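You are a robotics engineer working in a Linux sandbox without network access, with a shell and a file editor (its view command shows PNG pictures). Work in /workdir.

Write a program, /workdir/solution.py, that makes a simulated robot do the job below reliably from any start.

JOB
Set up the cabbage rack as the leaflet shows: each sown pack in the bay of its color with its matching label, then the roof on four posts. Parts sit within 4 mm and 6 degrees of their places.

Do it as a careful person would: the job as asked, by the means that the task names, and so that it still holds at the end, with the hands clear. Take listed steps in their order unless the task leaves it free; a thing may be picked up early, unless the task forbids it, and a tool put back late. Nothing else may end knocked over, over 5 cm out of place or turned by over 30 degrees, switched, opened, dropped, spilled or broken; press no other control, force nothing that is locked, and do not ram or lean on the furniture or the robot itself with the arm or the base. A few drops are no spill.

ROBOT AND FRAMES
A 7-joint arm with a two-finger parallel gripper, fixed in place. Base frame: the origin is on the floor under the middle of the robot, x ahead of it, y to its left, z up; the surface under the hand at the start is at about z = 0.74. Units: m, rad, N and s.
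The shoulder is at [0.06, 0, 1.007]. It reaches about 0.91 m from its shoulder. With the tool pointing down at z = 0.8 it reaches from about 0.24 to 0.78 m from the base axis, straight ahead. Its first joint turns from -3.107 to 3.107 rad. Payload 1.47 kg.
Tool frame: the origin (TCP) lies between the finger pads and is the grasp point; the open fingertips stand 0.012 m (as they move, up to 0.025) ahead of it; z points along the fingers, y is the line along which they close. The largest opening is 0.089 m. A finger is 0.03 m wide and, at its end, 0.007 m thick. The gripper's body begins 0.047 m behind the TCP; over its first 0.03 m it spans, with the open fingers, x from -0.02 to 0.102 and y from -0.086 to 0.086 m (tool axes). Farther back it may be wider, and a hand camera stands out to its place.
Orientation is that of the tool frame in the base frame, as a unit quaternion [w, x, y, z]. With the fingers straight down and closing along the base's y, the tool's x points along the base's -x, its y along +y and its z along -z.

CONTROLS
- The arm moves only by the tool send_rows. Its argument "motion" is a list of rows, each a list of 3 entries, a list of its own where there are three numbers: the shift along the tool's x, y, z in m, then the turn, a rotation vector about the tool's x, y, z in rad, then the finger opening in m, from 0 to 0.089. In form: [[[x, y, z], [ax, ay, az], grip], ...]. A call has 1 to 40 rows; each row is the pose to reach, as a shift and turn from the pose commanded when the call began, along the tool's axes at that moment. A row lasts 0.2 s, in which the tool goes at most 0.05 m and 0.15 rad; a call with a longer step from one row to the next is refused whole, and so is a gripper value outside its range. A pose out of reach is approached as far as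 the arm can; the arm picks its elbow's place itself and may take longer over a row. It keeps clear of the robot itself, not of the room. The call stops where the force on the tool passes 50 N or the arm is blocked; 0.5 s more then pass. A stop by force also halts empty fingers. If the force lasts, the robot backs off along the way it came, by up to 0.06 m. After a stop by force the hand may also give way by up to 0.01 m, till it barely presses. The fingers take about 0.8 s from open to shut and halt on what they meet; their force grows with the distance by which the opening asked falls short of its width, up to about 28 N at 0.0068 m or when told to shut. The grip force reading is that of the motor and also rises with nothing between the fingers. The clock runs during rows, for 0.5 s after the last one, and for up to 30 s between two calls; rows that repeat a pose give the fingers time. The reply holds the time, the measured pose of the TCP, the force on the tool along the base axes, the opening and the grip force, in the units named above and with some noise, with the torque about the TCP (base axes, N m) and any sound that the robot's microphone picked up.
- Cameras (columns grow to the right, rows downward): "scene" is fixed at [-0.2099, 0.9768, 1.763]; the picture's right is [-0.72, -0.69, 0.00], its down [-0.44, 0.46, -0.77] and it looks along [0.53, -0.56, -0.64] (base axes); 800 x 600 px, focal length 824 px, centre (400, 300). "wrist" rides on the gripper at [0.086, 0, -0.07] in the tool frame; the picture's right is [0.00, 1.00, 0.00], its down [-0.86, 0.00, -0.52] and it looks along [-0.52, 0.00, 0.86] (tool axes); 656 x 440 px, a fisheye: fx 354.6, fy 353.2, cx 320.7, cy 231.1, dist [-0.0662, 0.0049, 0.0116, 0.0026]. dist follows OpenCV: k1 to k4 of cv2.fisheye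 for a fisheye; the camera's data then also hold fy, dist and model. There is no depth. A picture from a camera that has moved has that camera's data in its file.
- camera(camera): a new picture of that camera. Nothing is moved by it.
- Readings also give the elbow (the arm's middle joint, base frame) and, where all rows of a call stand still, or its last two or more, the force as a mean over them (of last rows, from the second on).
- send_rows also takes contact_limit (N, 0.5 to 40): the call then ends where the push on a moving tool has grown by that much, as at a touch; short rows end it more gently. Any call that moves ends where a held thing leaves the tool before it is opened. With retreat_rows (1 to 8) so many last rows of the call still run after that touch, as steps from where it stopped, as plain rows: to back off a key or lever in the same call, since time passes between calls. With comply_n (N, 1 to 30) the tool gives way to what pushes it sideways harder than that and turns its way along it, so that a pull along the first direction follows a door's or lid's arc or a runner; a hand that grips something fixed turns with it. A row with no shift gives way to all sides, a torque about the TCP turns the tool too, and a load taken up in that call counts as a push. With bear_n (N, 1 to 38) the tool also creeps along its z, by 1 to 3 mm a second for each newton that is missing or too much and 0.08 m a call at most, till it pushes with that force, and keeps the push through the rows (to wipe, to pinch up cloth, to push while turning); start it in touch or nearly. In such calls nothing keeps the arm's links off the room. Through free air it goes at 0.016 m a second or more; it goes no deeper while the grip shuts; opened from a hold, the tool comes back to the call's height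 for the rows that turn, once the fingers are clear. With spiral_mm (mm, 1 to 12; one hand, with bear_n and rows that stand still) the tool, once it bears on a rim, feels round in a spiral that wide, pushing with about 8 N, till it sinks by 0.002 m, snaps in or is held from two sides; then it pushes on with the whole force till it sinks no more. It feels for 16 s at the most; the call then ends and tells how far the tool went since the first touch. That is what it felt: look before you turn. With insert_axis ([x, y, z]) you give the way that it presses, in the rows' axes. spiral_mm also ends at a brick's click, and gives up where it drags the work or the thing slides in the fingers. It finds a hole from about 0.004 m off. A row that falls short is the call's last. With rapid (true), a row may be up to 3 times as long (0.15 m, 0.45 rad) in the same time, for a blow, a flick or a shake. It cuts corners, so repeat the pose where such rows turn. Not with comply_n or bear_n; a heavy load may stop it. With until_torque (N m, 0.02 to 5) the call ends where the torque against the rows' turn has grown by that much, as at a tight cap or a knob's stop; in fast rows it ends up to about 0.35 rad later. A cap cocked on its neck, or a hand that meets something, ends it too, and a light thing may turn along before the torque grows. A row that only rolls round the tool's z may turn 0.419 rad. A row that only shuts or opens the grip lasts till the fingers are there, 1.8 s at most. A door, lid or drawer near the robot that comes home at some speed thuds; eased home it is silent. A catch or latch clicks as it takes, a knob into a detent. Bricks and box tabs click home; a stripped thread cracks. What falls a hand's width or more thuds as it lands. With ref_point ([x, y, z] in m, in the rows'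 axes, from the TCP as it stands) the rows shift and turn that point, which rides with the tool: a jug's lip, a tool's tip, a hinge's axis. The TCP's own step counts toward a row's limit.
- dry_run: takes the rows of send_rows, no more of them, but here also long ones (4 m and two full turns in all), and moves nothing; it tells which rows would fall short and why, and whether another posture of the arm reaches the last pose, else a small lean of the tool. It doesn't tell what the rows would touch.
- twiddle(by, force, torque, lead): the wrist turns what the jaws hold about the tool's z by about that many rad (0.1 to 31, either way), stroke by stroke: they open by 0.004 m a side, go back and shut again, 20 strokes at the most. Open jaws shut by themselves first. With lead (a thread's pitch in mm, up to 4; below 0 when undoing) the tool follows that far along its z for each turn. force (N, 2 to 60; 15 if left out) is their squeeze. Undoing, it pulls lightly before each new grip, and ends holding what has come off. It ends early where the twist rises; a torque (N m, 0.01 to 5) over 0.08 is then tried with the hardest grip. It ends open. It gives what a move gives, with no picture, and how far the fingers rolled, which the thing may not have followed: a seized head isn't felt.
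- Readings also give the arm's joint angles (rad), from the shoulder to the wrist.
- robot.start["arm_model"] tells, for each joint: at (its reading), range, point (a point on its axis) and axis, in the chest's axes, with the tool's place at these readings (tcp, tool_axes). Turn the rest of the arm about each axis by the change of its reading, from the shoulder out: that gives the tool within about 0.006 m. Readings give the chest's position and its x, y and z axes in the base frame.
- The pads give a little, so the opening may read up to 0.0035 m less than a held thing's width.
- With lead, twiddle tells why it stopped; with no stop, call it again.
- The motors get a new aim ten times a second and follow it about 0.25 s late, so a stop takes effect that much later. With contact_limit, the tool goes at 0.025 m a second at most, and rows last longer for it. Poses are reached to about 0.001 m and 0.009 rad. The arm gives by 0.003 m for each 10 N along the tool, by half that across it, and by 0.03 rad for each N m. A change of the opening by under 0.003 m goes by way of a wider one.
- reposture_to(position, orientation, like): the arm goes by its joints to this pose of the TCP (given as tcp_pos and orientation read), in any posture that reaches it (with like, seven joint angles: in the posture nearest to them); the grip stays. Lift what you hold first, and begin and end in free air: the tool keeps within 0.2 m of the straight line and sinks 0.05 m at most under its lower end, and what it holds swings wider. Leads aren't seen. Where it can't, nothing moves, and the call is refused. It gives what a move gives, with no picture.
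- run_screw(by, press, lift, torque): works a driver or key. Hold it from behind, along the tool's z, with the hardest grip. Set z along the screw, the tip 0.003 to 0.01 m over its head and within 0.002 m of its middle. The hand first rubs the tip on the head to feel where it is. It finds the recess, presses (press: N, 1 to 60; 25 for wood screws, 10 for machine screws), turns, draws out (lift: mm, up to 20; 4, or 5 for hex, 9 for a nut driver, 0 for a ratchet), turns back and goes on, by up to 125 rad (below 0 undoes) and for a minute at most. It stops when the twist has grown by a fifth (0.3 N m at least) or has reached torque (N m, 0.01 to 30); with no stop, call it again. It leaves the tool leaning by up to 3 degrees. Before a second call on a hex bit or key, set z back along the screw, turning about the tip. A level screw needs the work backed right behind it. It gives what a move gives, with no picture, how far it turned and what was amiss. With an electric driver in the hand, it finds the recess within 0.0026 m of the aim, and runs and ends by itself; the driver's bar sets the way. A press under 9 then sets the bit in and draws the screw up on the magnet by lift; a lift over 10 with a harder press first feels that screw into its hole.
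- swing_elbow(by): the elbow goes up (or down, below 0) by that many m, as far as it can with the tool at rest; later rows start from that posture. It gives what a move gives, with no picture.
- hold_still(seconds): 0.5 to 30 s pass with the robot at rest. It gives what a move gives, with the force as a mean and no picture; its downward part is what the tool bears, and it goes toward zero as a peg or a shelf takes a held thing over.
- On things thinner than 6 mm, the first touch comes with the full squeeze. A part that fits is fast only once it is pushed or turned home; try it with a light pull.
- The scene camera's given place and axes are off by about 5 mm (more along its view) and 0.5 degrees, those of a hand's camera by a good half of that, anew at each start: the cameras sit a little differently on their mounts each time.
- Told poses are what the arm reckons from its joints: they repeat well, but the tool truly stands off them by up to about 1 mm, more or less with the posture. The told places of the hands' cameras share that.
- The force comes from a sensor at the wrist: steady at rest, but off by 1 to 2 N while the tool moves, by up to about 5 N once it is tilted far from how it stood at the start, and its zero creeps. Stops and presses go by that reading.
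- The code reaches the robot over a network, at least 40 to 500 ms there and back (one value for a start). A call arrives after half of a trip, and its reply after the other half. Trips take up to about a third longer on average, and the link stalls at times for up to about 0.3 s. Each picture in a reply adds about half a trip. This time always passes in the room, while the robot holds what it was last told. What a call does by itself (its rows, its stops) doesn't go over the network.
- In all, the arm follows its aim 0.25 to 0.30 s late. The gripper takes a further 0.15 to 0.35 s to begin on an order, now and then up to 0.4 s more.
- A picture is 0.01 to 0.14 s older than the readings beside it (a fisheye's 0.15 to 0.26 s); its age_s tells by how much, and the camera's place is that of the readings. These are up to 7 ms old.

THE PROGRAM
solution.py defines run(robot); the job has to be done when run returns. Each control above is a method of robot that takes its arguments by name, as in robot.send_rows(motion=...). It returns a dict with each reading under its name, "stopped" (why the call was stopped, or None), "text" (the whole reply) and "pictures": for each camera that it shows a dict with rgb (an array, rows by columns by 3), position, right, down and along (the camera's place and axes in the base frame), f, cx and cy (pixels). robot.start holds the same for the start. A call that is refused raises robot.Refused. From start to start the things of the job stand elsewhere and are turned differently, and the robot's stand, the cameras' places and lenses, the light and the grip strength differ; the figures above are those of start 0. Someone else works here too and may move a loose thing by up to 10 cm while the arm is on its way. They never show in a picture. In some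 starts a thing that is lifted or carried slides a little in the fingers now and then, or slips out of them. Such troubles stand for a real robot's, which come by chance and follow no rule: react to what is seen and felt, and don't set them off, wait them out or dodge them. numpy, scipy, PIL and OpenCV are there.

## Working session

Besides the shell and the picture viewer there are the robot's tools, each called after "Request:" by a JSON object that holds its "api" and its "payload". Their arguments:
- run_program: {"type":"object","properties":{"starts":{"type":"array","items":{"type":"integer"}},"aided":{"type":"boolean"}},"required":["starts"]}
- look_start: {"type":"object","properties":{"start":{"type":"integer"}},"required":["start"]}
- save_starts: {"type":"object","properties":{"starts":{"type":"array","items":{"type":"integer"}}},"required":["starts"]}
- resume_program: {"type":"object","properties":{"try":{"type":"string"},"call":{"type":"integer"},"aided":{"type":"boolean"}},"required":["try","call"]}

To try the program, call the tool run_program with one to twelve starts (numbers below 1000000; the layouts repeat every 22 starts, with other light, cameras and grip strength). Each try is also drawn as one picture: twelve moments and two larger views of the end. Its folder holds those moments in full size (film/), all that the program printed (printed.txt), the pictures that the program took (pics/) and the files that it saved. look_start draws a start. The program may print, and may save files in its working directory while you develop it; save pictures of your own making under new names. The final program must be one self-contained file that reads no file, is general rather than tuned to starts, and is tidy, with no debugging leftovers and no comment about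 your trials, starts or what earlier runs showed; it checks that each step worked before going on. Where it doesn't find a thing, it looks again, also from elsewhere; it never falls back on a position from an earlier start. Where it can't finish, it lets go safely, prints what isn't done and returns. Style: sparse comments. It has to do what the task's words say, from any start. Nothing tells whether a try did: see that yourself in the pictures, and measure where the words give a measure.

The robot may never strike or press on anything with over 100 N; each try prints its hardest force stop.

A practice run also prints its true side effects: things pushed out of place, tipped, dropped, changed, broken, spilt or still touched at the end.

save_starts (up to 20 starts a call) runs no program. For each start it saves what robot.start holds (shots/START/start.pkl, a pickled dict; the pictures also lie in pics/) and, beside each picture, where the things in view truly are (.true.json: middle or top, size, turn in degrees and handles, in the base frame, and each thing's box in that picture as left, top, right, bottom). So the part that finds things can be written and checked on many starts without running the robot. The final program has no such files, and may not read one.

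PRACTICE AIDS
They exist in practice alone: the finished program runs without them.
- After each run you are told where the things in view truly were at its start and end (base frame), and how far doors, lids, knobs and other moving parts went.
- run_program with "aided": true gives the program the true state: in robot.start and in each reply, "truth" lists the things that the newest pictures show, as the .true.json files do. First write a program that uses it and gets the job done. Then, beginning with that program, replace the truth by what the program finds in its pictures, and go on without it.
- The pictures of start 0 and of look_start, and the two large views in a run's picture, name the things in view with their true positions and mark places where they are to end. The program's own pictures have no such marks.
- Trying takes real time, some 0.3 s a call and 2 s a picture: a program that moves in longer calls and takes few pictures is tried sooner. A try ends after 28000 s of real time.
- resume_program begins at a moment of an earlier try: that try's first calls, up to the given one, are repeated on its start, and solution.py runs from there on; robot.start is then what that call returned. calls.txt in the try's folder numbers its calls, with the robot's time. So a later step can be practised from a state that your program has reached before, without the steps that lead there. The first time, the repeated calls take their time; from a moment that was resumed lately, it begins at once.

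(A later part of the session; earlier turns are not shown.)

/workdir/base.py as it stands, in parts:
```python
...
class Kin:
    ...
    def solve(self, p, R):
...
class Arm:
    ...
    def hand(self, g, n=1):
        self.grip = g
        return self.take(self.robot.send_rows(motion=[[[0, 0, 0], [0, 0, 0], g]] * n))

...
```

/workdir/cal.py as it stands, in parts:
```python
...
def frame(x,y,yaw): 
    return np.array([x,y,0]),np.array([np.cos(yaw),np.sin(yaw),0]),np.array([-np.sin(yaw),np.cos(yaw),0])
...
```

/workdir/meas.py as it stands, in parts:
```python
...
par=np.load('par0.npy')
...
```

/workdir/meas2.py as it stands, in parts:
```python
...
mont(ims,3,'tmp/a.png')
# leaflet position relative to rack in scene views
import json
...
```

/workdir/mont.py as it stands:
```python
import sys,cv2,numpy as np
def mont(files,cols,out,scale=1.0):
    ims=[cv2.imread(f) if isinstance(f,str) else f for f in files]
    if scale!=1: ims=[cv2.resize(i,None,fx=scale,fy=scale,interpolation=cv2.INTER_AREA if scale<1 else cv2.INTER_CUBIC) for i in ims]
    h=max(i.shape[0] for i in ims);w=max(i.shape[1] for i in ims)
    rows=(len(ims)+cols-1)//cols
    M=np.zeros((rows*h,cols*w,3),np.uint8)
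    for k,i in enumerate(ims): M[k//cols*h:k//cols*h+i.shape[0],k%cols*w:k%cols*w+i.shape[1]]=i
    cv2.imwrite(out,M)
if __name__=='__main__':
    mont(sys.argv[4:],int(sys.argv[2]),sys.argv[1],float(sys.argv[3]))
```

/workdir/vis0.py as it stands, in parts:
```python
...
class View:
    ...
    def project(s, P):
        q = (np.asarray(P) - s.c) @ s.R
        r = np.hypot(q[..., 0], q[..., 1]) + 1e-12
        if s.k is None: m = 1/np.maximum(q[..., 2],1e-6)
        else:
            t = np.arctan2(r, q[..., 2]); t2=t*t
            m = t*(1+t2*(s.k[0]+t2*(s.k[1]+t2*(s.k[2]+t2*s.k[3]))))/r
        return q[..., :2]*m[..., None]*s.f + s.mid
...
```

View /workdir/tmp/a.png

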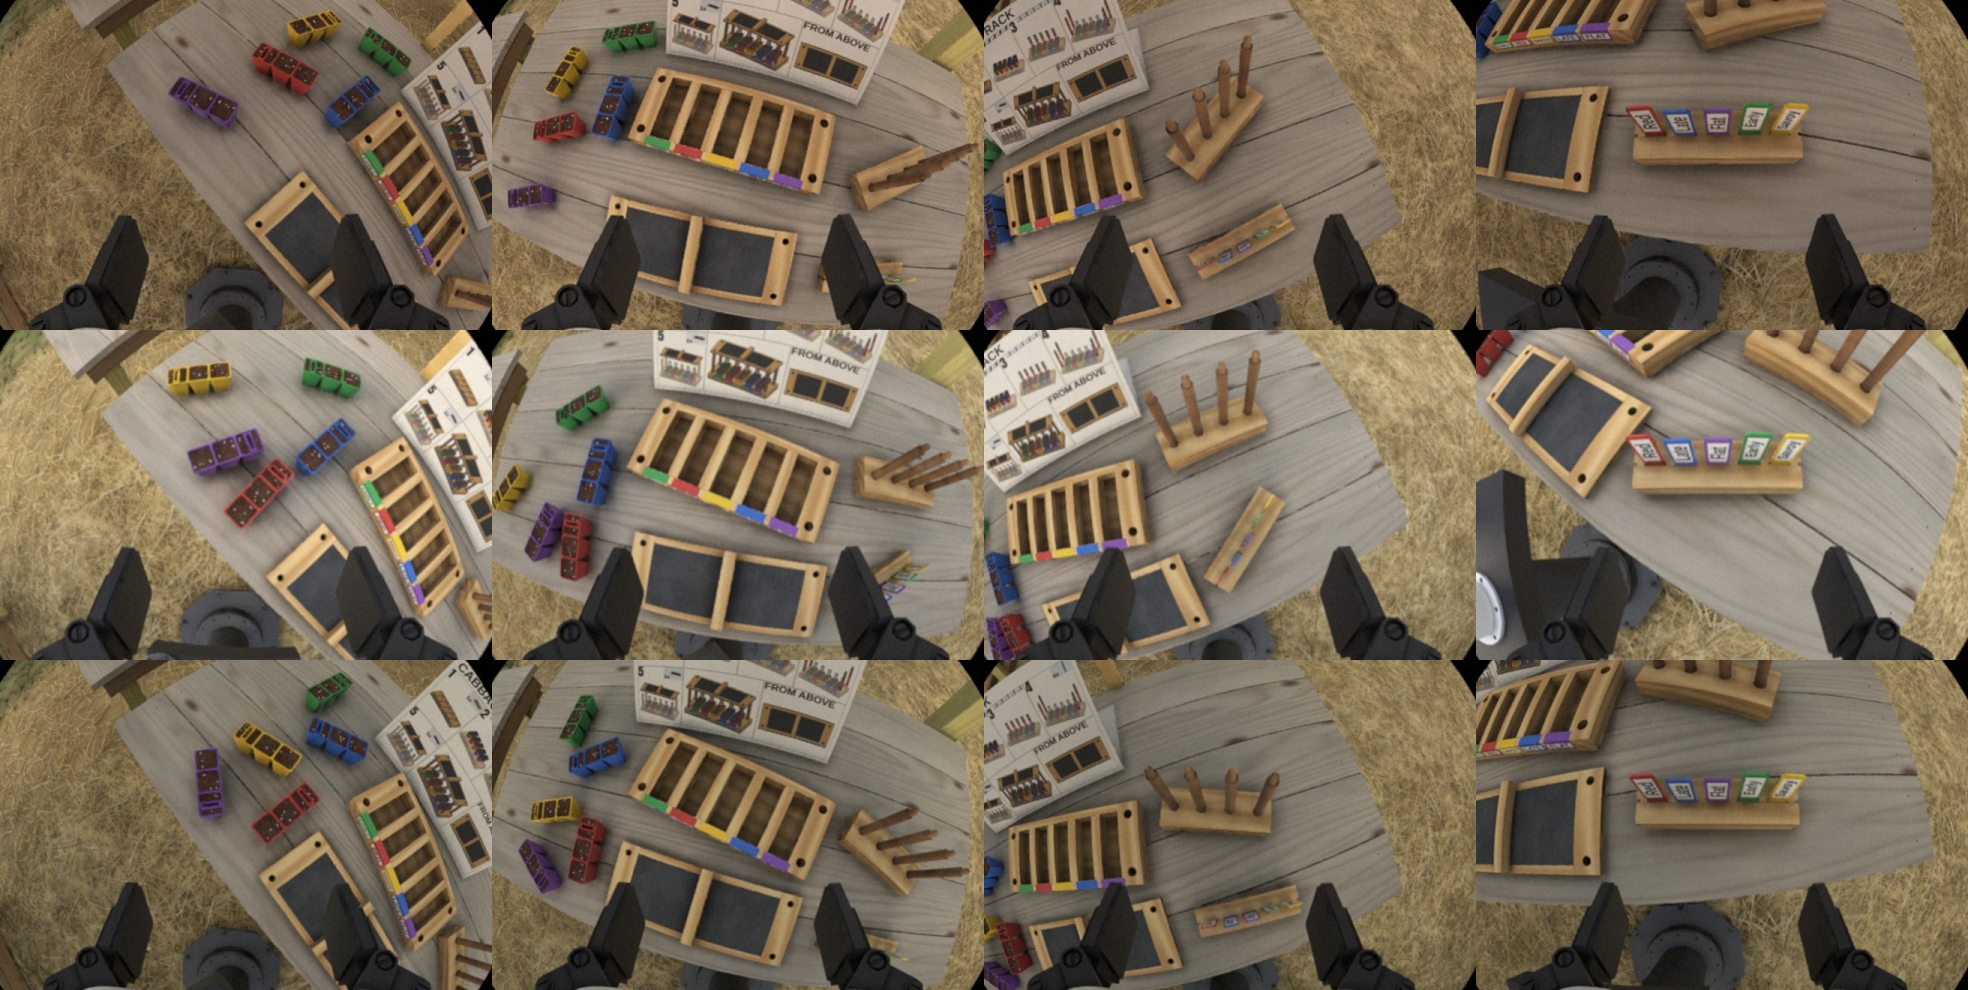

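View /workdir/tmp/b.png

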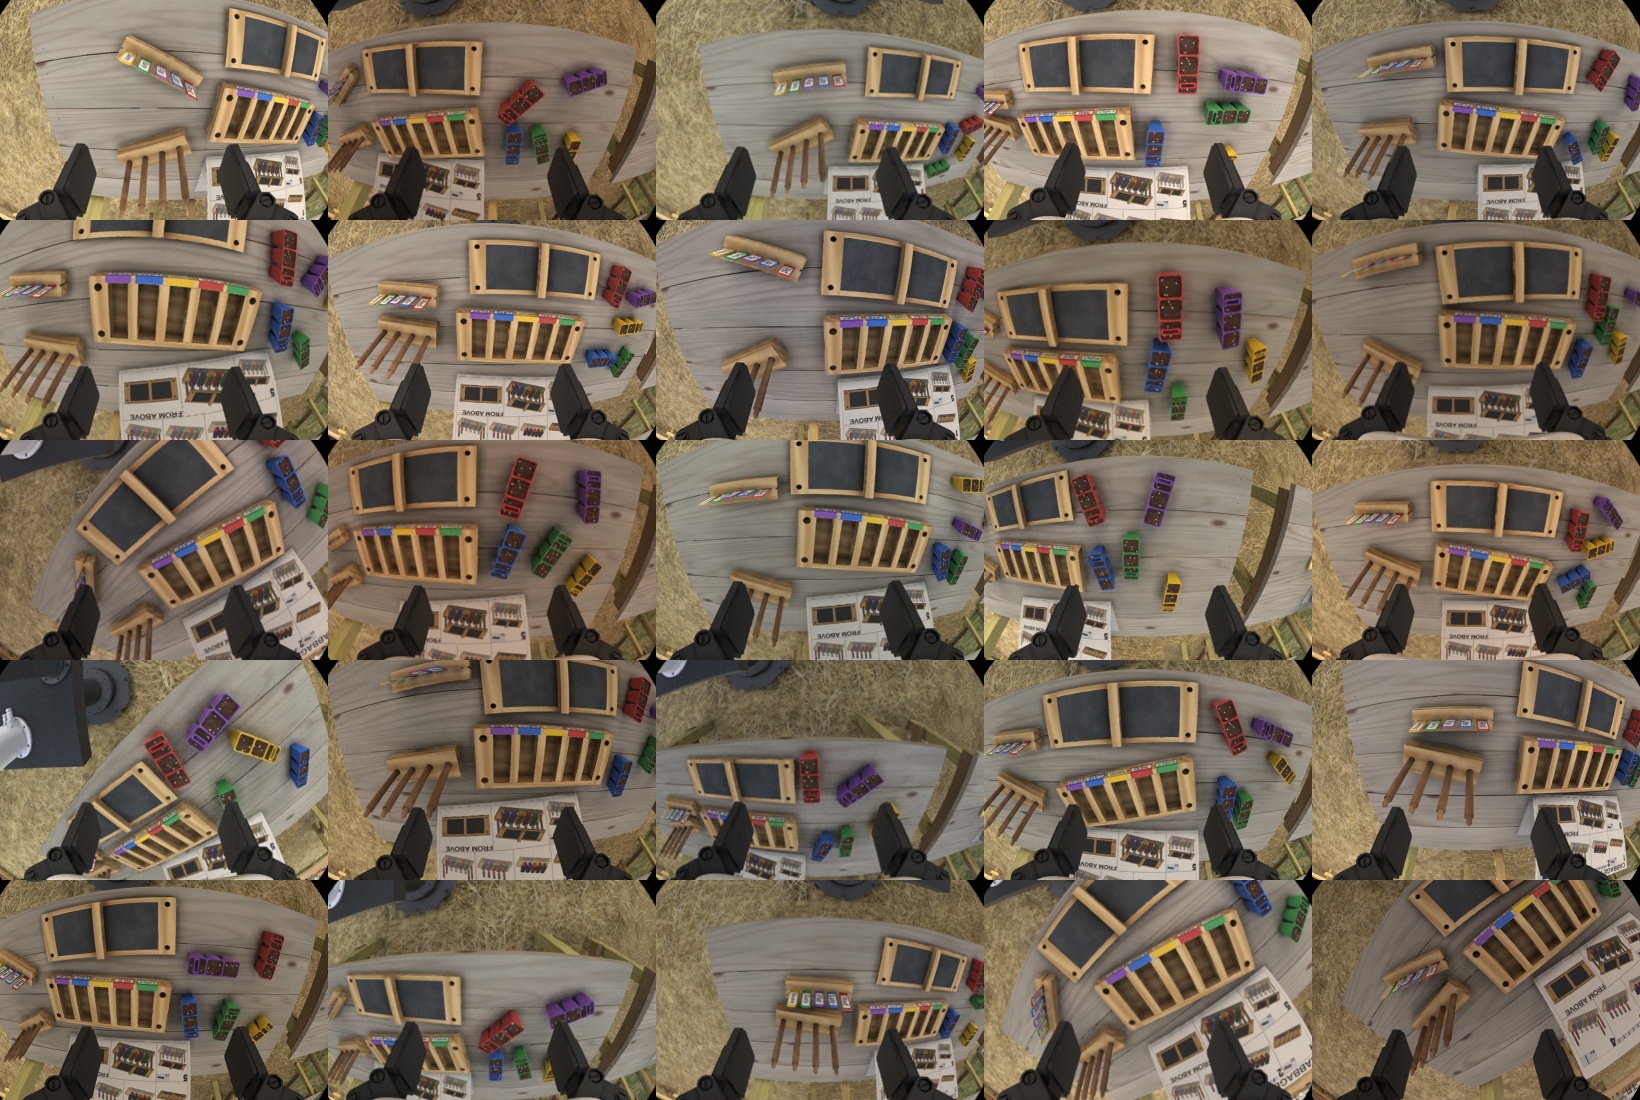

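```bash
cd /workdir; cat > stats.py <<'E'
from vis0 import *
import json
from cal import frame,Z
from collections import defaultdict
def grey(rgb):
    im=cv2.blur(rgb.astype(np.float32),(5,5))[::3,::3].reshape(-1,3)+1
    a=np.log(im[:,0]/im[:,1]);b=np.log(im[:,2]/im[:,1]); ok=(im[:,1]>70)&(im[:,1]<215)&(abs(a-.07)<.2)&(abs(b+.07)<.22)
    H,ea,eb=np.histogram2d(a[ok],b[ok],60,[[-.2,.4],[-.4,.2]])
    i,j=np.unravel_index(ndi.gaussian_filter(H,1.5).argmax(),H.shape)
    m=ok&(abs(a-ea[i]-.005)<.03)&(abs(b-eb[j]-.005)<.03)
    return np.median(im[m],0)
S=defaultdict(list)
for cam in ('wrist','scene'):
 S.clear()
 for s in list(range(20))+[22,23,24,25,32,37]:
    d=pickle.load(open(f'shots/{s}/start.pkl','rb')); v=View(d['pictures'][cam]); g=grey(v.rgb)
    S['grey'].append([np.log(g[0]/g[1]),np.log(g[2]/g[1]),g[1]])
    def add(n,P):
        uv=v.project(P)
        if cam=='wrist' and not(60<uv[0]<600 and 10<uv[1]<285): return
        if not(0<uv[0]<790 and 0<uv[1]<590): return
        c=(cv2.getRectSubPix(v.rgb,(1,1),tuple(map(float,uv)))[0,0]+4.)/(g+4)
        S[n].append([np.log(c[0]/c[1]),np.log(c[2]/c[1]),c.max()])
    for t in json.load(open(f'shots/{s}/pics/000_scene.true.json'))['things']:
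        o,ex,ey=frame(*t['centre'][:2],np.radians(t['yaw'])); n=t['name']
        if n=='rack base':
            for x in(-.156,.156): add('wood',o+x*ex+.78*Z)
            for k,c in enumerate('green red yellow blue purple'.split()):
                add('tag'+c,o+(k-2)*.058*ex-.068*ey+.78*Z); add('bay',o+(k-2)*.058*ex+.78*Z)
            add('leaf',o+.2*ey+.8*Z)
        if n=='rack roof':
            for x in(-.07,.07): add('panel',o+x*ex+.752*Z); add('roofwood',o+x*2.2*ex+.752*Z)
        if 'pack' in n:
            for y in(-.041,0): add('soil',o+y*ey+.796*Z)
            sg=np.sign((v.c-o)@ex); add('wall'+n[:4],o+.018*sg*ex+.778*Z)
        if 'post' in n: add('post',o+.85*Z)
 print(cam)
 for k,x in S.items():
    q=np.percentile(x,[8,50,92],axis=0); print('%-10s'%k,len(x),' | '.join('%5.2f %5.2f %5.2f'%tuple(c) for c in q.T))
E
python3 stats.py
cat > meas3.py <<'E'
from meas import *
from scipy.optimize import least_squares
L1={t:r for t,r in pickle.load(open('runs/002_start0/log.pkl','rb'))}
vs={k:View(L1[k]['pictures']['wrist'],par[:6]) for k in ['leafL','leafR','leafLL','leafLR']}
def px(x,y,ox,oy): return np.array([655-((x-ox+.5)/1.5-.5),439-((y-oy+.5)/1.5-.5)])
obs={'TL':[('leafL',232,178,0,0),('leafR',1058,204,984,0),('leafLR',1085,752,984,660)],'TR':[('leafL',822,183,0,0),('leafR',1593,166,984,0),('leafLR',1608,701,984,660)],
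'BL':[('leafL',229,625,0,0),('leafR',1043,572,984,0),('leafLL',198,1153,0,660),('leafLR',1031,1118,984,660)],'BR':[('leafL',846,591,0,0),('leafR',1610,639,984,0),('leafLL',868,1127,0,660),('leafLR',1648,1157,984,660)]}
for k,o in obs.items():
    s=least_squares(lambda P:np.concatenate([vs[t].project(P)-px(*r) for t,*r in o]),[.8,.1,.85]); print(k,s.x.round(3),s.fun.std().round(1))
E
python3 meas3.py
```

```text
wrist
grey       26  0.03  0.07  0.12 | -0.14 -0.09 -0.06 | 114.56 131.14 148.88
wood       34  0.10  0.12  0.19 | -0.31 -0.26 -0.23 |  1.16  1.30  1.44
bay        90  0.14  0.18  0.23 | -0.33 -0.28 -0.24 |  0.44  0.57  0.67
tagred     23  0.69  0.82  0.85 | -0.02  0.03  0.04 |  1.06  1.24  1.29
tagyellow  23  0.11  0.12  0.13 | -1.03 -0.98 -0.82 |  1.32  1.50  1.54
tagblue    23 -0.55 -0.53 -0.41 |  0.57  0.65  0.67 |  1.31  1.46  1.50
tagpurple  22  0.28  0.34  0.36 |  0.63  0.75  0.77 |  1.18  1.30  1.36
panel      46 -0.10 -0.08 -0.06 |  0.10  0.12  0.14 |  0.53  0.57  0.61
roofwood   40  0.10  0.12  0.16 | -0.31 -0.25 -0.22 |  1.22  1.32  1.39
taggreen   20 -0.74 -0.71 -0.45 | -0.45 -0.43 -0.40 |  0.78  1.08  1.14
soil       89  0.08  0.25  0.28 | -0.15 -0.09  0.02 |  0.43  0.48  0.66
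wallred    14  0.43  0.74  0.88 | -0.07 -0.01  0.02 |  0.67  0.75  0.88
wallpurp   11  0.24  0.34  0.38 |  0.47  0.65  0.72 |  0.67  0.89  1.02
wallblue   16 -0.51 -0.40 -0.29 |  0.47  0.59  0.63 |  0.60  0.79  1.04
wallgree   9 -0.72 -0.64 -0.44 | -0.46 -0.41 -0.30 |  0.49  0.56  0.73
post       14  0.25  0.27  0.29 | -0.29 -0.27 -0.25 |  0.63  0.69  0.78
wallyell   4  0.12  0.14  0.20 | -1.18 -0.98 -0.77 |  0.95  1.18  1.26
leaf       1 -0.00 -0.00 -0.00 |  0.01  0.01  0.01 |  1.43  1.43  1.43
scene
grey       26  0.03  0.06  0.12 | -0.14 -0.10 -0.02 | 115.12 133.98 145.04
wood       52  0.11  0.14  0.19 | -0.33 -0.28 -0.24 |  1.06  1.22  1.35
taggreen   26 -0.75 -0.67 -0.26 | -0.46 -0.42 -0.25 |  0.83  1.05  1.09
bay        130  0.13  0.19  0.24 | -0.35 -0.28 -0.23 |  0.41  0.50  0.78
tagred     26  0.35  0.80  0.87 | -0.05  0.01  0.04 |  0.93  1.18  1.25
tagyellow  26  0.09  0.13  0.14 | -1.02 -0.94 -0.60 |  1.20  1.43  1.50
tagblue    26 -0.53 -0.50 -0.16 |  0.32  0.63  0.66 |  1.09  1.38  1.45
tagpurple  26  0.08  0.33  0.35 |  0.21  0.73  0.76 |  1.10  1.23  1.30
leaf       26 -0.02  0.04  0.15 | -0.28 -0.04  0.03 |  0.36  0.89  1.34
soil       260  0.04  0.25  0.30 | -0.21 -0.10  0.04 |  0.40  0.47  0.88
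wallgree   26 -0.73 -0.61 -0.06 | -0.51 -0.40 -0.04 |  0.41  0.59  0.80
wallred    26  0.40  0.75  0.95 | -0.06 -0.00  0.04 |  0.46  0.69  0.85
wallyell   26  0.04  0.15  0.18 | -1.20 -0.89 -0.15 |  0.65  0.89  1.30
wallblue   26 -0.53 -0.42 -0.10 |  0.37  0.59  0.65 |  0.53  0.75  1.02
wallpurp   26  0.08  0.36  0.45 |  0.17  0.66  0.75 |  0.53  0.76  0.97
post       104  0.12  0.24  0.28 | -0.31 -0.25 -0.09 |  0.51  0.66  0.86
panel      52 -0.10 -0.08 -0.06 |  0.09  0.12  0.14 |  0.49  0.54  0.58
roofwood   52  0.09  0.13  0.17 | -0.32 -0.25 -0.22 |  1.11  1.26  1.36
TL [0.858 0.337 1.005] 0.8
TR [ 0.843 -0.084  1.005] 0.3
BL [0.711 0.343 0.745] 0.5
BR [ 0.693 -0.078  0.746] 0.9
```

```bash
cd /workdir; df -h . | tail -1
mkdir -p src; cat > src/p0_parts.py <<'E'
"""Sets up the cabbage rack: packs into their bays, labels into the packs, four posts, then the roof."""
import itertools

import cv2
import numpy as np
from scipy.spatial.transform import Rotation

# ---------------------------------------------------------------- geometry

TABLE = 0.74
UP = np.array([0.0, 0.0, 1.0])
DEG = np.pi / 180
COLOURS = ('green', 'red', 'yellow', 'blue', 'purple')

# Every part has its origin in the middle of its foot; the rack's +y is its back, a pack's +y its slot end.
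RACK_SIZE, BAY_PITCH, FLOOR = (0.35, 0.15, 0.04), 0.058, 0.006
HOLES = [(-0.156, 0.052), (0.156, 0.052), (-0.156, -0.052), (0.156, -0.052)]
PACK_SIZE, CELL_PITCH, SLOT_Y = (0.042, 0.124, 0.058), 0.041, 0.0432
LABEL_SIZE, LABEL_BLOCK_SIZE = (0.022, 0.002, 0.1), (0.172, 0.05, 0.036)
LABEL_SEATS = (-0.064, -0.032, 0.0, 0.032, 0.064)
POST_LENGTH, POST_SHAFT, POST_RADIUS, POST_BLOCK_SIZE = 0.206, 0.184, 0.008, (0.19, 0.07, 0.04)
POST_SEATS = (-0.072, -0.024, 0.024, 0.072)
ROOF_SIZE, BAR_SIZE = (0.35, 0.138, 0.012), (0.02, 0.138, 0.034)
LEAFLET_WIDTH, LEAFLET_SLOPE = 0.42, np.array([0.0, 0.148, 0.265])


def wrap(angle):
    return (angle + np.pi) % (2 * np.pi) - np.pi


def unit(v):
    return v / np.linalg.norm(v, axis=-1, keepdims=True)


def heading_vector(angle):
    return np.array([np.cos(angle), np.sin(angle), 0.0])


def heading_of(v):
    return np.arctan2(v[1], v[0])


def turn(vector):
    return cv2.Rodrigues(np.array(vector, float))[0]


def turn_vector(R):
    return Rotation.from_matrix(R).as_rotvec()


def turn_between(a, b):
    axis = np.cross(a, b)
    sine = np.linalg.norm(axis)
    return turn(axis / sine * np.arctan2(sine, a @ b)) if sine > 1e-9 else np.eye(3)


class Pose:
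    def __init__(self, p, R=np.eye(3)):
        self.p, self.R = np.array(p, float), R

    @staticmethod
    def standing(x, y, yaw, z=TABLE):
        return Pose([x, y, z], turn(yaw * UP))

    def __call__(self, points):
        return np.asarray(points) @ self.R.T + self.p

    def __matmul__(self, other):
        return Pose(self(other.p), self.R @ other.R)

    def local(self, points):
        return (np.asarray(points) - self.p) @ self.R

    def inverse(self):
        return Pose(-self.p @ self.R, self.R.T)

    def shifted(self, by):
        return Pose(self.p + by, self.R)

    def distance(self, other):
        return np.linalg.norm(self.p - other.p)

    def angle(self, other):
        return np.arccos(np.clip((np.trace(self.R.T @ other.R) - 1) / 2, -1, 1))

    @property
    def yaw(self):
        return heading_of(self.R[:, 0])

    @property
    def tilt(self):
        return np.arccos(np.clip(self.R[2, 2], -1, 1))


def lattice(xs, ys, zs):
    return np.array(list(itertools.product(*map(np.atleast_1d, (xs, ys, zs)))), float)


def span(lo, hi, step):
    return np.linspace(lo, hi, max(2, int(np.ceil((hi - lo) / step)) + 1))


def outline(hx, hy, z, step):
    return np.vstack([lattice(span(-hx, hx, step), (-hy, hy), z), lattice((-hx, hx), span(-hy, hy, step), z)])


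def box_points(size, step):
    """Points on the sides and the top of a box."""
    hx, hy, h = size[0] / 2, size[1] / 2, size[2]
    return np.vstack([outline(hx, hy, span(0, h, step), step), lattice(span(-hx, hx, step), span(-hy, hy, step), h)])


def fingertip(gap):
    return np.interp(gap, [0.03, 0.05, 0.07, 0.089], [0.025, 0.023, 0.019, 0.012])


def hand_boxes(gap):
    """The gripper as boxes (low and high corner) in the tool frame; the first eight are the fingers."""
    g, t = gap / 2, fingertip(gap)
    boxes = []
    for wide, inner, outer, back, front in ((0.016, g, g + 0.007, t - 0.017, t), (0.016, g, g + 0.0115, t - 0.037, t - 0.017),
                                            (0.018, g, g + 0.018, t - 0.052, t - 0.037),
                                            (0.018, g, min(0.086, g + 0.046), -0.055, t - 0.052)):
        boxes += [[(-wide, inner, back), (wide, outer, front)], [(-wide, -outer, back), (wide, -inner, front)]]
    boxes += [[(-0.021, -0.086, -0.08), (0.021, 0.086, -0.047)], [(0.065, -0.025, -0.11), (0.105, 0.025, -0.047)],
              [(0.0, -0.02, -0.16), (0.09, 0.02, -0.09)], [(-0.04, -0.06, -0.17), (0.04, 0.06, -0.08)],
              [(-0.05, -0.05, -0.3), (0.05, 0.05, -0.17)]]
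    return np.array(boxes)


def box_corners(box):
    return lattice(*box.T)


E
cat > src/p1_vision.py <<'E'
# ---------------------------------------------------------------- pictures

# Tones are log(R/G), log(B/G) in a picture whose bench top has been made grey.
TONES = {'green': (-0.68, -0.43), 'red': (0.8, 0.02), 'yellow': (0.13, -0.98), 'blue': (-0.5, 0.63), 'purple': (0.34, 0.72)}
FAINTEST = {'green': 0.25, 'red': 0.42, 'yellow': 0.48, 'blue': 0.3, 'purple': 0.25}


def ramp(x, zero, one):
    return np.clip((x - zero) / (one - zero), 0, 1)


def bench_grey(rgb):
    """The commonest near-neutral colour of a picture of the bench."""
    px = cv2.blur(rgb.astype(np.float32), (5, 5))[::3, ::3].reshape(-1, 3) + 1
    a, b = np.log(px[:, 0] / px[:, 1]), np.log(px[:, 2] / px[:, 1])
    ok = (px[:, 1] > 70) & (px[:, 1] < 215) & (abs(a - 0.07) < 0.2) & (abs(b + 0.07) < 0.2)
    counts, edges_a, edges_b = np.histogram2d(a[ok], b[ok], 60, [[-0.2, 0.4], [-0.4, 0.2]])
    i, j = np.unravel_index(cv2.GaussianBlur(counts, (0, 0), 1.5).argmax(), counts.shape)
    return np.median(px[ok & (abs(a - edges_a[i] - 0.005) < 0.03) & (abs(b - edges_b[j] - 0.005) < 0.03)], axis=0)


def sample(image, uv):
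    flat = np.clip(uv, -9, 9999).reshape(-1, 2).astype(np.float32)
    count = len(flat)
    grid = np.resize(flat, (count // 1000 + 1, 1000, 2))
    values = cv2.remap(image, grid, None, cv2.INTER_LINEAR, borderValue=0)
    return values.reshape(-1, *image.shape[2:])[:count].reshape(uv.shape[:-1] + image.shape[2:])


class View:
    """One picture with its camera; `fix` corrects the camera's place on its mount."""

    def __init__(self, picture, grey, fix=np.zeros(6), hand=None, gap=0.089):
        u, _, vt = np.linalg.svd(np.array([picture['right'], picture['down'], picture['along']]).T)
        self.told = Pose(picture['position'], u @ vt)
        self.focal = np.array([picture['f'], picture.get('fy', picture['f'])])
        self.middle = np.array([picture['cx'], picture['cy']])
        self.dist = picture.get('dist')
        self.hand = hand
        self.correct(fix)
        image = (picture['rgb'].astype(np.float32) + 4) / (grey + 4).astype(np.float32)
        soft = cv2.GaussianBlur(image, (0, 0), 0.7)
        self.a, self.b = np.log(soft[..., 0] / soft[..., 1]), np.log(soft[..., 2] / soft[..., 1])
        value = soft.max(axis=2)
        bench = value[(np.hypot(self.a, self.b) < 0.05) & (value > 0.65) & (value < 1.28)]
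        exposure = np.float32(np.median(bench) if bench.size > 5000 else 1)
        self.image, self.value = image / exposure, value / exposure
        self.maps = {}
        self.clear = np.ones(value.shape, np.float32)
        if hand is not None:
            rows, columns = np.indices(value.shape)
            self.clear[np.hypot(columns - self.middle[0], rows - self.middle[1]) > 0.98 * self.focal[0]] = 0
            for box in hand_boxes(gap)[:8]:
                self.cover(hand(box_corners(box)))

    def correct(self, fix):
        self.camera = self.told @ Pose(fix[:3], turn(fix[3:]))

    def cover(self, points):
        hull = cv2.convexHull(np.round(self.project(points)).astype(np.int32))
        cv2.fillConvexPoly(self.clear, hull, 0)
        cv2.polylines(self.clear, [hull], True, 0, 7)

    def project(self, points):
        q = self.camera.local(points)
        if self.dist is None:
            scale = 1 / np.maximum(q[..., 2], 1e-3)
        else:
            r = np.hypot(q[..., 0], q[..., 1]) + 1e-12
            t = np.minimum(np.arctan2(r, q[..., 2]), 1.5)
            scale = t * np.polyval([*self.dist[::-1], 1], t * t) / r
        return q[..., :2] * scale[..., None] * self.focal + self.middle

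    def sees(self, points):
        return sample(self.clear, self.project(points)) > 0.99

    def near_tone(self, a, b, radius):
        return ramp(np.hypot(self.a - a, self.b - b), 1.25 * radius, 0.75 * radius)

    def material(self, name):
        """How much each pixel looks like a material, 0 to 1."""
        if name not in self.maps:
            self.maps[name] = self.classify(name).astype(np.float32)
        return self.maps[name]

    def classify(self, name):
        if name in TONES:
            a, b = TONES[name]
            along, across = (self.a * a + self.b * b) / (a * a + b * b), (self.a * b - self.b * a) / (a * a + b * b)
            return (ramp(along, FAINTEST[name], FAINTEST[name] + 0.2) * ramp(abs(across) - 0.25 * along, 0.2, 0.1)
                    * ramp(self.value, 0.2, 0.3))
        if name.endswith(' rim'):
            return cv2.dilate(self.material(name[:-4]), np.ones((3, 3)))
        value = self.value
        return {'vivid': lambda: np.max([self.material(c) for c in COLOURS], axis=0),
                'wood': lambda: self.near_tone(0.15, -0.29, 0.15) * ramp(value, 0.75, 0.95),
                'post': lambda: self.near_tone(0.28, -0.28, 0.11) * ramp(value, 1.2, 1.0),
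                'timber': lambda: self.near_tone(0.2, -0.3, 0.18),
                'soil': lambda: self.near_tone(0.26, -0.09, 0.22) * ramp(value, 0.85, 0.65),
                'dark': lambda: ramp(value, 0.95, 0.75),
                'panel': lambda: self.near_tone(-0.08, 0.12, 0.11) * ramp(value, 0.95, 0.8),
                'bench': lambda: self.near_tone(0, 0, 0.12) * ramp(value, 0.35, 0.5),
                'white': lambda: self.near_tone(0, 0, 0.13) * ramp(value, 1.12, 1.26)}[name]()

    def share(self, name, points):
        """The mean of a material over those of the points that are in sight, or nan."""
        seen = self.sees(points)
        return sample(self.material(name), self.project(points[seen])).mean() if seen.mean() > 0.3 else np.nan


# ---------------------------------------------------------------- models

BRIGHT, WARM = np.ones(3) / 3, np.array([1.0, 0.0, -1.0])
HIDDEN, SHOWN, ALWAYS = 1, -1, 0


class Model:
    """A part's looks: probes (weight, material, points) to find it by, and edges to measure it by."""

    def __init__(self, symmetric=False, step=0.004):
        self.period, self.step = np.pi if symmetric else 2 * np.pi, step
        self.probes, self.edges = [], np.zeros((0, 13))

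    def probe(self, weight, material, *points):
        self.probes.append((weight, material, np.vstack(points)))

    def edge(self, points, along, outward, contrast, when):
        """An edge over which `contrast` falls; it counts `when` the face beside it is hidden or shown."""
        columns = [np.broadcast_to(c, points.shape) for c in (points, along, outward, contrast)]
        self.edges = np.vstack([self.edges, np.hstack(columns + [np.full((len(points), 1), when)])])

    def rectangle(self, x, y, z, hx, hy, contrast, when, step, hollow=False, corner=0.003):
        for sign in (-1, 1):
            out = -sign if hollow else sign
            if hx > corner:
                self.edge(lattice(span(x - hx + corner, x + hx - corner, step), y + sign * hy, z), (1, 0, 0), (0, out, 0), contrast, when)
            if hy > corner:
                self.edge(lattice(x + sign * hx, span(y - hy + corner, y + hy - corner, step), z), (0, 1, 0), (out, 0, 0), contrast, when)

    def hole(self, x, y, z, radius, count=20):
        out = np.array([heading_vector(a) for a in np.arange(count) * 2 * np.pi / count])
        self.edge(radius * out + (x, y, z), np.cross(UP, out), -out, BRIGHT, ALWAYS)

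    def block(self, size, step):
        self.rectangle(0, 0, size[2], size[0] / 2, size[1] / 2, WARM, HIDDEN, step)
        self.rectangle(0, 0, 0, size[0] / 2, size[1] / 2, WARM, SHOWN, 2 * step)


def rack_model(filled=(), posts=()):
    model, top = Model(), RACK_SIZE[2]
    bays = BAY_PITCH * np.arange(-2, 3)
    model.probe(1, 'wood', lattice((-0.168, -0.143, 0.143, 0.168), (-0.03, 0, 0.03), top), lattice(span(-0.16, 0.16, 0.04), 0.068, top))
    model.probe(1, 'vivid', lattice(np.add.outer(bays, (-0.017, 0, 0.017)).ravel(), -0.068, top))
    model.probe(1, 'dark', *[lattice((x - 0.012, x + 0.012), (-0.045, 0, 0.025), top + 0.022 * (k in filled)) for k, x in enumerate(bays)])
    model.probe(0.5, 'bench', outline(0.195, 0.095, top / 2, 0.06))
    model.rectangle(0, 0, top, 0.175, 0.075, WARM, HIDDEN, 0.012)
    for k, x in enumerate(bays):
        if not {k - 1, k, k + 1} & set(filled):
            model.rectangle(x, 0, top, 0.0195, 0.0605, BRIGHT, HIDDEN, 0.014, hollow=True)
    for k, (x, y) in enumerate(HOLES):
        if k not in posts:
            model.hole(x, y, top, 0.0082)
    return model


def roof_model():
    model, top = Model(symmetric=True), ROOF_SIZE[2]
    model.probe(1.5, 'panel', lattice((-0.125, -0.08, -0.035, 0.035, 0.08, 0.125), (-0.048, 0, 0.048), top))
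    model.probe(1, 'wood', lattice((-0.168, -0.142, 0.142, 0.168), (-0.03, 0, 0.03), top),
                lattice((-0.12, -0.06, 0.06, 0.12), (-0.063, 0.063), top), lattice(0, span(-0.05, 0.05, 0.03), BAR_SIZE[2]))
    model.rectangle(0, 0, top, 0.175, 0.069, WARM, HIDDEN, 0.014)
    model.rectangle(0, 0, top, 0.135, 0.057, WARM, HIDDEN, 0.014, hollow=True)
    model.rectangle(0, 0, top - 0.001, 0.135, 0.057, WARM, SHOWN, 0.028, hollow=True)
    for x, y in HOLES:
        model.hole(x, y, top, 0.006, 16)
    return model


def pack_model(colour):
    model, top = Model(step=0.003), PACK_SIZE[2]
    cells = CELL_PITCH * np.arange(-1, 2)
    model.probe(1, colour + ' rim', outline(0.02, 0.061, top, 0.014), lattice((-0.01, 0.01), (-0.0205, 0.0205), top))
    model.probe(1, 'soil', lattice((-0.011, 0, 0.011), np.r_[np.add.outer(cells[:2], (-0.011, 0, 0.011)).ravel(), 0.03], top))
    model.probe(-0.5, colour, lattice((-0.01, 0.01), np.add.outer(cells[:2], (-0.01, 0, 0.01)).ravel(), top))
    model.probe(0.4, colour + ' rim', lattice((-0.01, 0, 0.01), (0.039, 0.048), top))
    rgb = np.exp([TONES[colour][0], 0, TONES[colour][1]])
    rgb *= 1.25 / rgb.max()
    on_soil, on_grey = 0.7 * unit(rgb - (0.48, 0.37, 0.34)), unit(rgb - rgb.mean())
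    for y in cells:
        model.rectangle(0, y, top, 0.0185, 0.0185, on_soil, HIDDEN, 0.004, hollow=True, corner=0.005)
    model.rectangle(0, 0, top, 0.021, 0.062, on_grey, HIDDEN, 0.006, corner=0.005)
    model.rectangle(0, SLOT_Y, top, 0.017, 0.0062, on_soil, HIDDEN, 0.003, corner=0.007)
    model.rectangle(0, SLOT_Y, top, 0.014, 0.0035, on_soil, HIDDEN, 0.003, hollow=True, corner=0.004)
    return model


def post_block_model(seats=range(4)):
    model, top = Model(), POST_BLOCK_SIZE[2]
    model.probe(1, 'timber', outline(0.089, 0.029, top, 0.025))
    model.probe(1, 'bench', outline(0.11, 0.052, top / 2, 0.03))
    model.probe(-0.5, 'timber', outline(0.103, 0.043, top, 0.03))
    if len(seats):
        model.probe(len(seats) / 4, 'post', lattice([POST_SEATS[k] for k in seats], 0, (0.08, 0.12, 0.16)))
    model.block(POST_BLOCK_SIZE, 0.006)
    for k in set(range(4)) - set(seats):
        model.hole(POST_SEATS[k], 0, top, 0.0082, 12)
    return model


def label_block_model():
    model, top = Model(symmetric=True, step=0.003), LABEL_BLOCK_SIZE[2]
    model.probe(1, 'wood', outline(0.081, 0.02, top, 0.02))
    model.probe(1, 'bench', outline(0.1, 0.04, top / 2, 0.025))
    model.probe(-0.5, 'timber', outline(0.093, 0.032, top, 0.025))
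    model.block(LABEL_BLOCK_SIZE, 0.005)
    return model


def leaflet_model():
    model = Model(step=0.006)
    model.probe(1, 'white', *[lattice(span(-0.2, 0.2, 0.03), *(k * LEAFLET_SLOPE[1:])) for k in (0.06, 0.1)])
    model.probe(0.6, 'white', *[lattice((-0.2, 0.2), *(k * LEAFLET_SLOPE[1:])) for k in (0.2, 0.4, 0.6)])
    model.probe(-1, 'white', lattice(span(-0.2, 0.2, 0.03), -0.008, 0))
    model.probe(-0.6, 'white', *[lattice((-0.222, 0.222), *(k * LEAFLET_SLOPE[1:])) for k in (0.06, 0.2, 0.4)])
    return model


def search(view, model, centre, radius, yaws=None, height=TABLE, taken=()):
    """The level pose near `centre` that agrees best with the model's probes, and its score of at most 1."""
    step = model.step
    yaws = np.arange(0, model.period, 5 * DEG) if yaws is None else yaws
    half = int(radius / step)
    rim = int(max(np.hypot(*points[:, :2].T).max() for _, _, points in model.probes) / step) + 2
    ticks = step * np.arange(-half - rim, half + rim + 1)
    plane = np.dstack(np.meshgrid(centre[0] + ticks, centre[1] + ticks, [0.0], indexing='ij')).reshape(len(ticks), -1, 3)
    total = sum(max(weight, 0) for weight, _, _ in model.probes)
    layers = []
    for weight, material, points in model.probes:
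        for z in np.unique(points[:, 2]):
            uv = view.project(plane + (height + z) * UP)
            layer = sample(view.material(material) * view.clear, uv) * np.float32(weight / total / len(points))
            layers.append((layer, points[points[:, 2] == z]))
    barred = np.zeros((2 * half + 1,) * 2, np.float32)
    for pose, size in taken:
        inside = abs(pose.local(plane[rim:-rim, rim:-rim])[..., :2]) < np.array(size[:2]) / 2 + 0.01
        barred[inside.all(axis=2)] = -9
    best, side = (-np.inf, None), 2 * half + 1
    for yaw in yaws:
        score, R = barred.copy(), turn(yaw * UP)
        for layer, points in layers:
            for i, j in np.round(points @ R[:2].T / step).astype(int) + rim:
                score += layer[i:i + side, j:j + side]
        i, j = np.unravel_index(score.argmax(), score.shape)
        if score[i, j] > best[0]:
            best = score[i, j], Pose.standing(*plane[i + rim, j + rim, :2], yaw, height)
    return best[1], best[0]


def find_edges(view, edges, pose, reach):
    """Where the picture shows each edge point in sight: its row, image normal, place along that, and if found."""
    points, outward = pose(edges[:, :3]), edges[:, 6:9] @ pose.R.T
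    sight = view.camera.p - points
    distance = np.linalg.norm(sight, axis=1)
    facing = (outward * sight).sum(axis=1) / distance
    uv = view.project(points)
    along = unit(view.project(points + 1e-4 * edges[:, 3:6] @ pose.R.T) - uv + 1e-12)
    normal = along[:, ::-1] * (1, -1)
    normal *= np.sign(((view.project(points + 1e-4 * outward) - uv) * normal).sum(axis=1))[:, None]
    in_sight = np.min([sample(view.clear, uv + k * normal) for k in (-3, 0, 3)], axis=0) > 0.99
    rows = np.flatnonzero(in_sight & (edges[:, 12] * (facing - 0.08) <= 0))
    if len(rows) == 0:
        return rows, np.zeros((0, 2)), np.zeros(0), np.zeros(0, bool)
    uv, along, normal = uv[rows], along[rows], normal[rows]
    width = np.maximum(2.0, reach * view.focal[0] / distance[rows])[:, None]
    offsets = np.arange(-np.ceil(width.max()) - 2, np.ceil(width.max()) + 2.1, 0.5)
    line = uv[:, None] + offsets[:, None] * normal[:, None]
    colours = np.mean([sample(view.image, line + k * along[:, None]) for k in (-1, 0, 1)], axis=0)
    profile = np.einsum('nkc,nc->nk', colours, edges[rows, 9:12])
    fall = -cv2.filter2D(profile, -1, np.array([[-0.15, -0.35, -0.3, 0, 0.3, 0.35, 0.15]]))
    peak = (fall >= np.roll(fall, 1, axis=1)) & (fall > np.roll(fall, -1, axis=1)) & (abs(offsets) <= width)
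    k = np.clip(np.argmax(peak * fall * (1 - 0.5 * (offsets / width) ** 2), axis=1), 1, len(offsets) - 2)
    before, at, after = (fall[np.arange(len(rows)), k + d] for d in (-1, 0, 1))
    offset = offsets[k] + 0.25 * (after - before) / np.maximum(2 * at - before - after, 1e-6)
    return rows, normal, (uv * normal).sum(axis=1) + offset, peak[np.arange(len(rows)), k] & (at > 0.04)


ON_BENCH = np.array([0.02, 0.02, 1e-5, 1e-5, 1e-5, 0.2])
LOOSE = np.array([0.01, 0.01, 0.01, 0.1, 0.1, 0.1])
MOUNT = np.array([0.003, 0.003, 0.003, 0.006, 0.006, 0.006])


def fit(views, model, start, freedom=ON_BENCH, reach=0.006, fix=None):
    """Moves a pose till the model's edges lie on the pictures'; gives it and the share of edges that do.

    `freedom` is the doubt in shift and turn along the part's own axes. A `fix` is improved in place."""
    doubt = freedom if fix is None else np.r_[freedom, MOUNT]
    x = np.zeros(6) if fix is None else np.r_[np.zeros(6), fix]
    edges = model.edges

    def place(x):
        if fix is not None:
            for view in views:
                view.correct(x[6:])
        return start @ Pose(x[:3], turn(x[3:6]))

    def misses(x, matches):
        pose = place(x)
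        return np.concatenate([((view.project(pose(edges[rows, :3])) * normal).sum(axis=1) - at)[found]
                               for view, (rows, normal, at, found) in zip(views, matches)])

    for width in (reach, reach, reach / 2, reach / 3, 0.001, 0.001):
        pose = place(x)
        matches = [find_edges(view, edges, pose, width) for view in views]
        miss = misses(x, matches)
        if len(miss) < 12:
            return start, 0.0
        slope = np.array([(misses(x + 1e-5 * e, matches) - miss) / 1e-5 for e in np.eye(len(x))]).T
        change = np.zeros(len(x))
        for _ in range(6):
            left = miss + slope @ change
            weight = 1 / (1 + (left / max(0.4, 1.2 * np.median(abs(left)))) ** 2) ** 2
            change = -np.linalg.solve(slope.T * weight @ slope + np.diag(doubt ** -2.0), slope.T * weight @ miss + x / doubt ** 2)
        x = x + change
    miss = misses(x, matches)
    if fix is not None:
        fix[:] = x[6:]
    return place(x), (abs(miss) < 1.0).sum() / max(40, sum(len(m[0]) for m in matches))


E
cat > tv1.py <<'E'
import pickle,json,time,sys
exec(open('src/p0_parts.py').read()+open('src/p1_vision.py').read())
def hand_of(r):
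    q=r['orientation']; return Pose(r['tcp_pos'],Rotation.from_quat([*q[1:],q[0]]).as_matrix())
def truth(s):
    T={}
    th=json.load(open(f'shots/{s%22}/pics/000_scene.true.json'))['things']
    for t in th: T[t['name']]=Pose.standing(*t['centre'][:2],t['yaw']*DEG)
    ps=[t for t in th if t['name']=='roof post']; T['posts']=Pose.standing(*np.mean([t['centre'][:2] for t in ps],0),ps[0]['yaw']*DEG)
    T['labels']=T['purple stake label']
    return T
M={'rack base':rack_model(),'rack roof':roof_model(),'posts':post_block_model(),'labels':label_block_model(),**{c+' cell pack':pack_model(c) for c in COLOURS}}
def err(p,t,m): 
    per=np.pi if m is M['posts'] else m.period
    return '%5.1f %5.1f %4.1f'%(*((p.p-t.p)[:2]*1000),((p.yaw-t.yaw+per/2)%per-per/2)/DEG)
if __name__=='__main__':
  for s in map(int,sys.argv[1:]):
    L={t:(r,l) for t,r,l in pickle.load(open(f'runs/005_start{s}/log.pkl','rb'))}; T=truth(s)
    g=bench_grey(L['over0'][0]['pictures']['wrist']['rgb'])
    V={t:View(r['pictures']['wrist'],g,hand=hand_of(l)) for t,(r,l) in L.items()}
    fix=np.zeros(6); t0=time.time()
    p,q=fit([V[k] for k in('over0','cal0','cal1','cal2','cal3')],M['rack base'],T['rack base'],fix=fix); print(s,'cal',(fix*1000).round(1),err(p,T['rack base'],M['rack base']),q,time.time()-t0)
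    for v in V.values(): v.correct(fix)
    for n,m in M.items():
        o=[]
        for k in ['over38','over0','over-34']:
            t0=time.time(); p,sc=search(V[k],m,V[k].camera.p*1.15,0.42); t1=time.time()-t0
            p2,q=fit([V[k]],m,p)
            o.append('%.2f %.2f '%(sc,q)+(err(p2,T[n],m) if p2.distance(T[n])<.03 else '   wrong        '))
        print('%-8s'%n[:8],' | '.join(o),'%.1fs'%t1)
    p,sc=search(V['over0'],leaflet_model(),T['rack base']([0,.15,0]),0.12,T['rack base'].yaw+np.arange(-30,30,2)*DEG); print('leaf',p.p,p.yaw/DEG,sc)
E
python3 tv1.py 0 24 54 58
```

```text
/dev/vda        252G  1.7G   80G   2% /
0 cal [ 1.3  0.8  2.2 -3.9  6.9 -2.8]  -0.1   1.5 -0.4 0.9251559251559252 0.05443549156188965
rack bas 0.62 1.00  -0.7   1.3 -0.4 | 0.98 0.95  -0.1   1.8 -0.3 | 0.80 0.96   0.4   1.8 -0.4 0.1s
rack roo 0.62 0.99  -1.1   0.8  0.2 | 0.76 0.94  -1.0   0.8  0.4 | 0.39 0.27    wrong         0.0s
posts    0.54 0.23    wrong         | 0.95 0.75  -6.4  16.5  0.3 | 0.92 0.81  -0.2   3.1  0.4 0.1s
labels   0.66 0.33    wrong         | 0.65 0.38    wrong         | 0.98 0.89   0.6  -1.3 -0.0 0.1s
green ce 0.95 0.97  -0.3   1.4  0.3 | 0.94 0.93  -0.2   2.4  0.6 | 0.42 0.26    wrong         0.1s
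red cell 0.93 0.98  -0.2   1.5 -0.2 | 0.74 0.93  -0.5   3.0 -0.4 | 0.47 0.28    wrong         0.1s
yellow c 0.82 0.94  -0.4   1.7  0.2 | 0.54 0.20    wrong         | 0.34 0.23    wrong         0.1s
blue cel 0.98 0.81   0.3   0.4  0.3 | 0.99 0.95   0.4   2.3  0.2 | 0.37 0.15    wrong         0.1s
purple c 0.97 0.96   0.3   0.9  0.1 | 0.96 0.98  -0.2   2.4 -0.3 | 0.35 0.39    wrong         0.1s
leaf [0.7024292  0.12992664 0.74      ] -91.0 0.83190095
24 cal [ 1.8  0.1  1.1 -5.6 -2.9  2.9]   0.7   1.0 -0.3 0.869287991498406 0.04984402656555176
rack bas 0.98 0.97   4.1   3.3 -0.1 | 0.99 1.00   1.0   1.0 -0.2 | 0.98 0.97  -0.2   1.0 -0.3 0.1s
rack roo 0.57 0.20    wrong         | 0.80 0.82   0.2   0.1 -0.5 | 0.39 0.16    wrong         0.0s
posts    0.53 0.46    wrong         | 0.91 0.80   2.5   0.8  0.2 | 0.92 0.66   0.5   1.7  0.3 0.1s
labels   0.64 0.41    wrong         | 0.67 0.45    wrong         | 0.98 0.56   0.1   2.6  0.7 0.1s
green ce 0.85 0.82   4.5   6.3  0.3 | 0.87 0.93   0.1   2.8  0.5 | 0.38 0.21    wrong         0.1s
red cell 0.97 0.88   1.2   5.3  0.8 | 0.92 0.96  -0.7   2.4  0.5 | 0.40 0.26    wrong         0.1s
yellow c 0.79 0.97   2.6   6.2  0.2 | 0.69 0.94  -0.4   2.1 -0.3 | 0.40 0.24    wrong         0.1s
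blue cel 0.98 0.78   3.5   5.6  0.5 | 0.98 0.96   0.7   2.6  0.3 | 0.46 0.33    wrong         0.1s
purple c 0.98 0.93  -0.2   4.1  0.1 | 0.89 0.76  -1.2   2.8 -0.1 | 0.45 0.38    wrong         0.1s
leaf [0.76963461 0.09653653 0.74      ] -92.0 0.7263804
54 cal [-1.4 -0.6  3.4 -4.9  1.8 -2. ]   0.4   0.9  1.0 0.7401490947816827 0.048116445541381836
rack bas 0.95 0.76   3.5   4.3  1.1 | 1.00 0.90   0.5   1.9  0.8 | 0.91 0.79   1.9  -3.5  0.8 0.1s
rack roo 0.45 0.12    wrong         | 0.93 0.79   1.7  -0.6  0.7 | 0.44 0.18    wrong         0.0s
posts    0.56 0.36    wrong         | 0.84 0.51  -7.3  13.2 -0.3 | 0.88 0.78   3.2  -1.2 -0.0 0.1s
labels   0.68 0.00    wrong         | 0.67 0.58    wrong         | 0.98 0.86   1.5  -0.7  0.2 0.1s
green ce 0.88 0.84  -0.6   4.1  1.2 | 0.82 0.90  -2.1  -0.1  0.9 | 0.36 0.35    wrong         0.1s
red cell 0.95 0.74  -0.0   2.5  0.5 | 0.94 0.77  -1.4  -0.6  0.6 | 0.35 0.20    wrong         0.1s
yellow c 0.75 0.86  -2.6   0.6  1.3 | 0.58 0.85  -1.7  -2.6  1.2 | 0.41 0.26    wrong         0.1s
blue cel 0.94 0.77  -0.5   4.0  0.2 | 0.92 0.87  -1.3   0.9 -0.0 | 0.63 0.91   2.3  -4.9 -0.2 0.1s
purple c 0.98 0.88  -1.0   1.5  0.1 | 0.90 0.93  -2.4  -1.4  0.1 | 0.37 0.35    wrong         0.1s
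leaf [0.5145751  0.55625571 0.74      ] -47.0 0.84011304
58 cal [ 1.  -5.2 -8.  -4.7  1.5 -0.4]   0.9   0.6  0.4 0.9286474973375932 0.0524601936340332
rack bas 0.93 0.96   2.0  -0.4  0.4 | 0.99 1.00   1.6   1.1  0.3 | 0.91 0.91   1.8   0.2  0.1 0.1s
rack roo 0.50 0.16    wrong         | 0.84 0.94   0.9   0.6  0.2 | 0.40 0.16    wrong         0.0s
posts    0.49 0.48    wrong         | 0.87 0.76   1.4  -0.7  0.2 | 0.88 0.77   1.1   0.2 -0.2 0.1s
labels   0.65 0.41    wrong         | 0.65 0.53    wrong         | 0.95 0.84   1.3  -2.0  0.3 0.1s
green ce 0.80 0.84   2.9   1.4  0.2 | 0.79 0.89   1.7   1.2 -0.2 | 0.33 0.35    wrong         0.1s
red cell 0.95 0.84   2.0   1.0  0.1 | 0.97 0.89   1.5   1.6  0.0 | 0.36 0.30    wrong         0.1s
yellow c 0.87 0.92   1.5   1.2 -0.1 | 0.77 1.00   1.7   1.5  0.1 | 0.38 0.23    wrong         0.1s
blue cel 0.95 0.83   3.1   0.9 -0.5 | 0.91 0.98   1.6   2.0 -0.2 | 0.47 0.27    wrong         0.1s
purple c 0.97 0.83   0.7   1.4  0.2 | 0.95 0.92   1.0   1.9 -0.3 | 0.28 0.41    wrong         0.1s
leaf [0.75172214 0.18481325 0.74      ] -88.0 0.6932633
```

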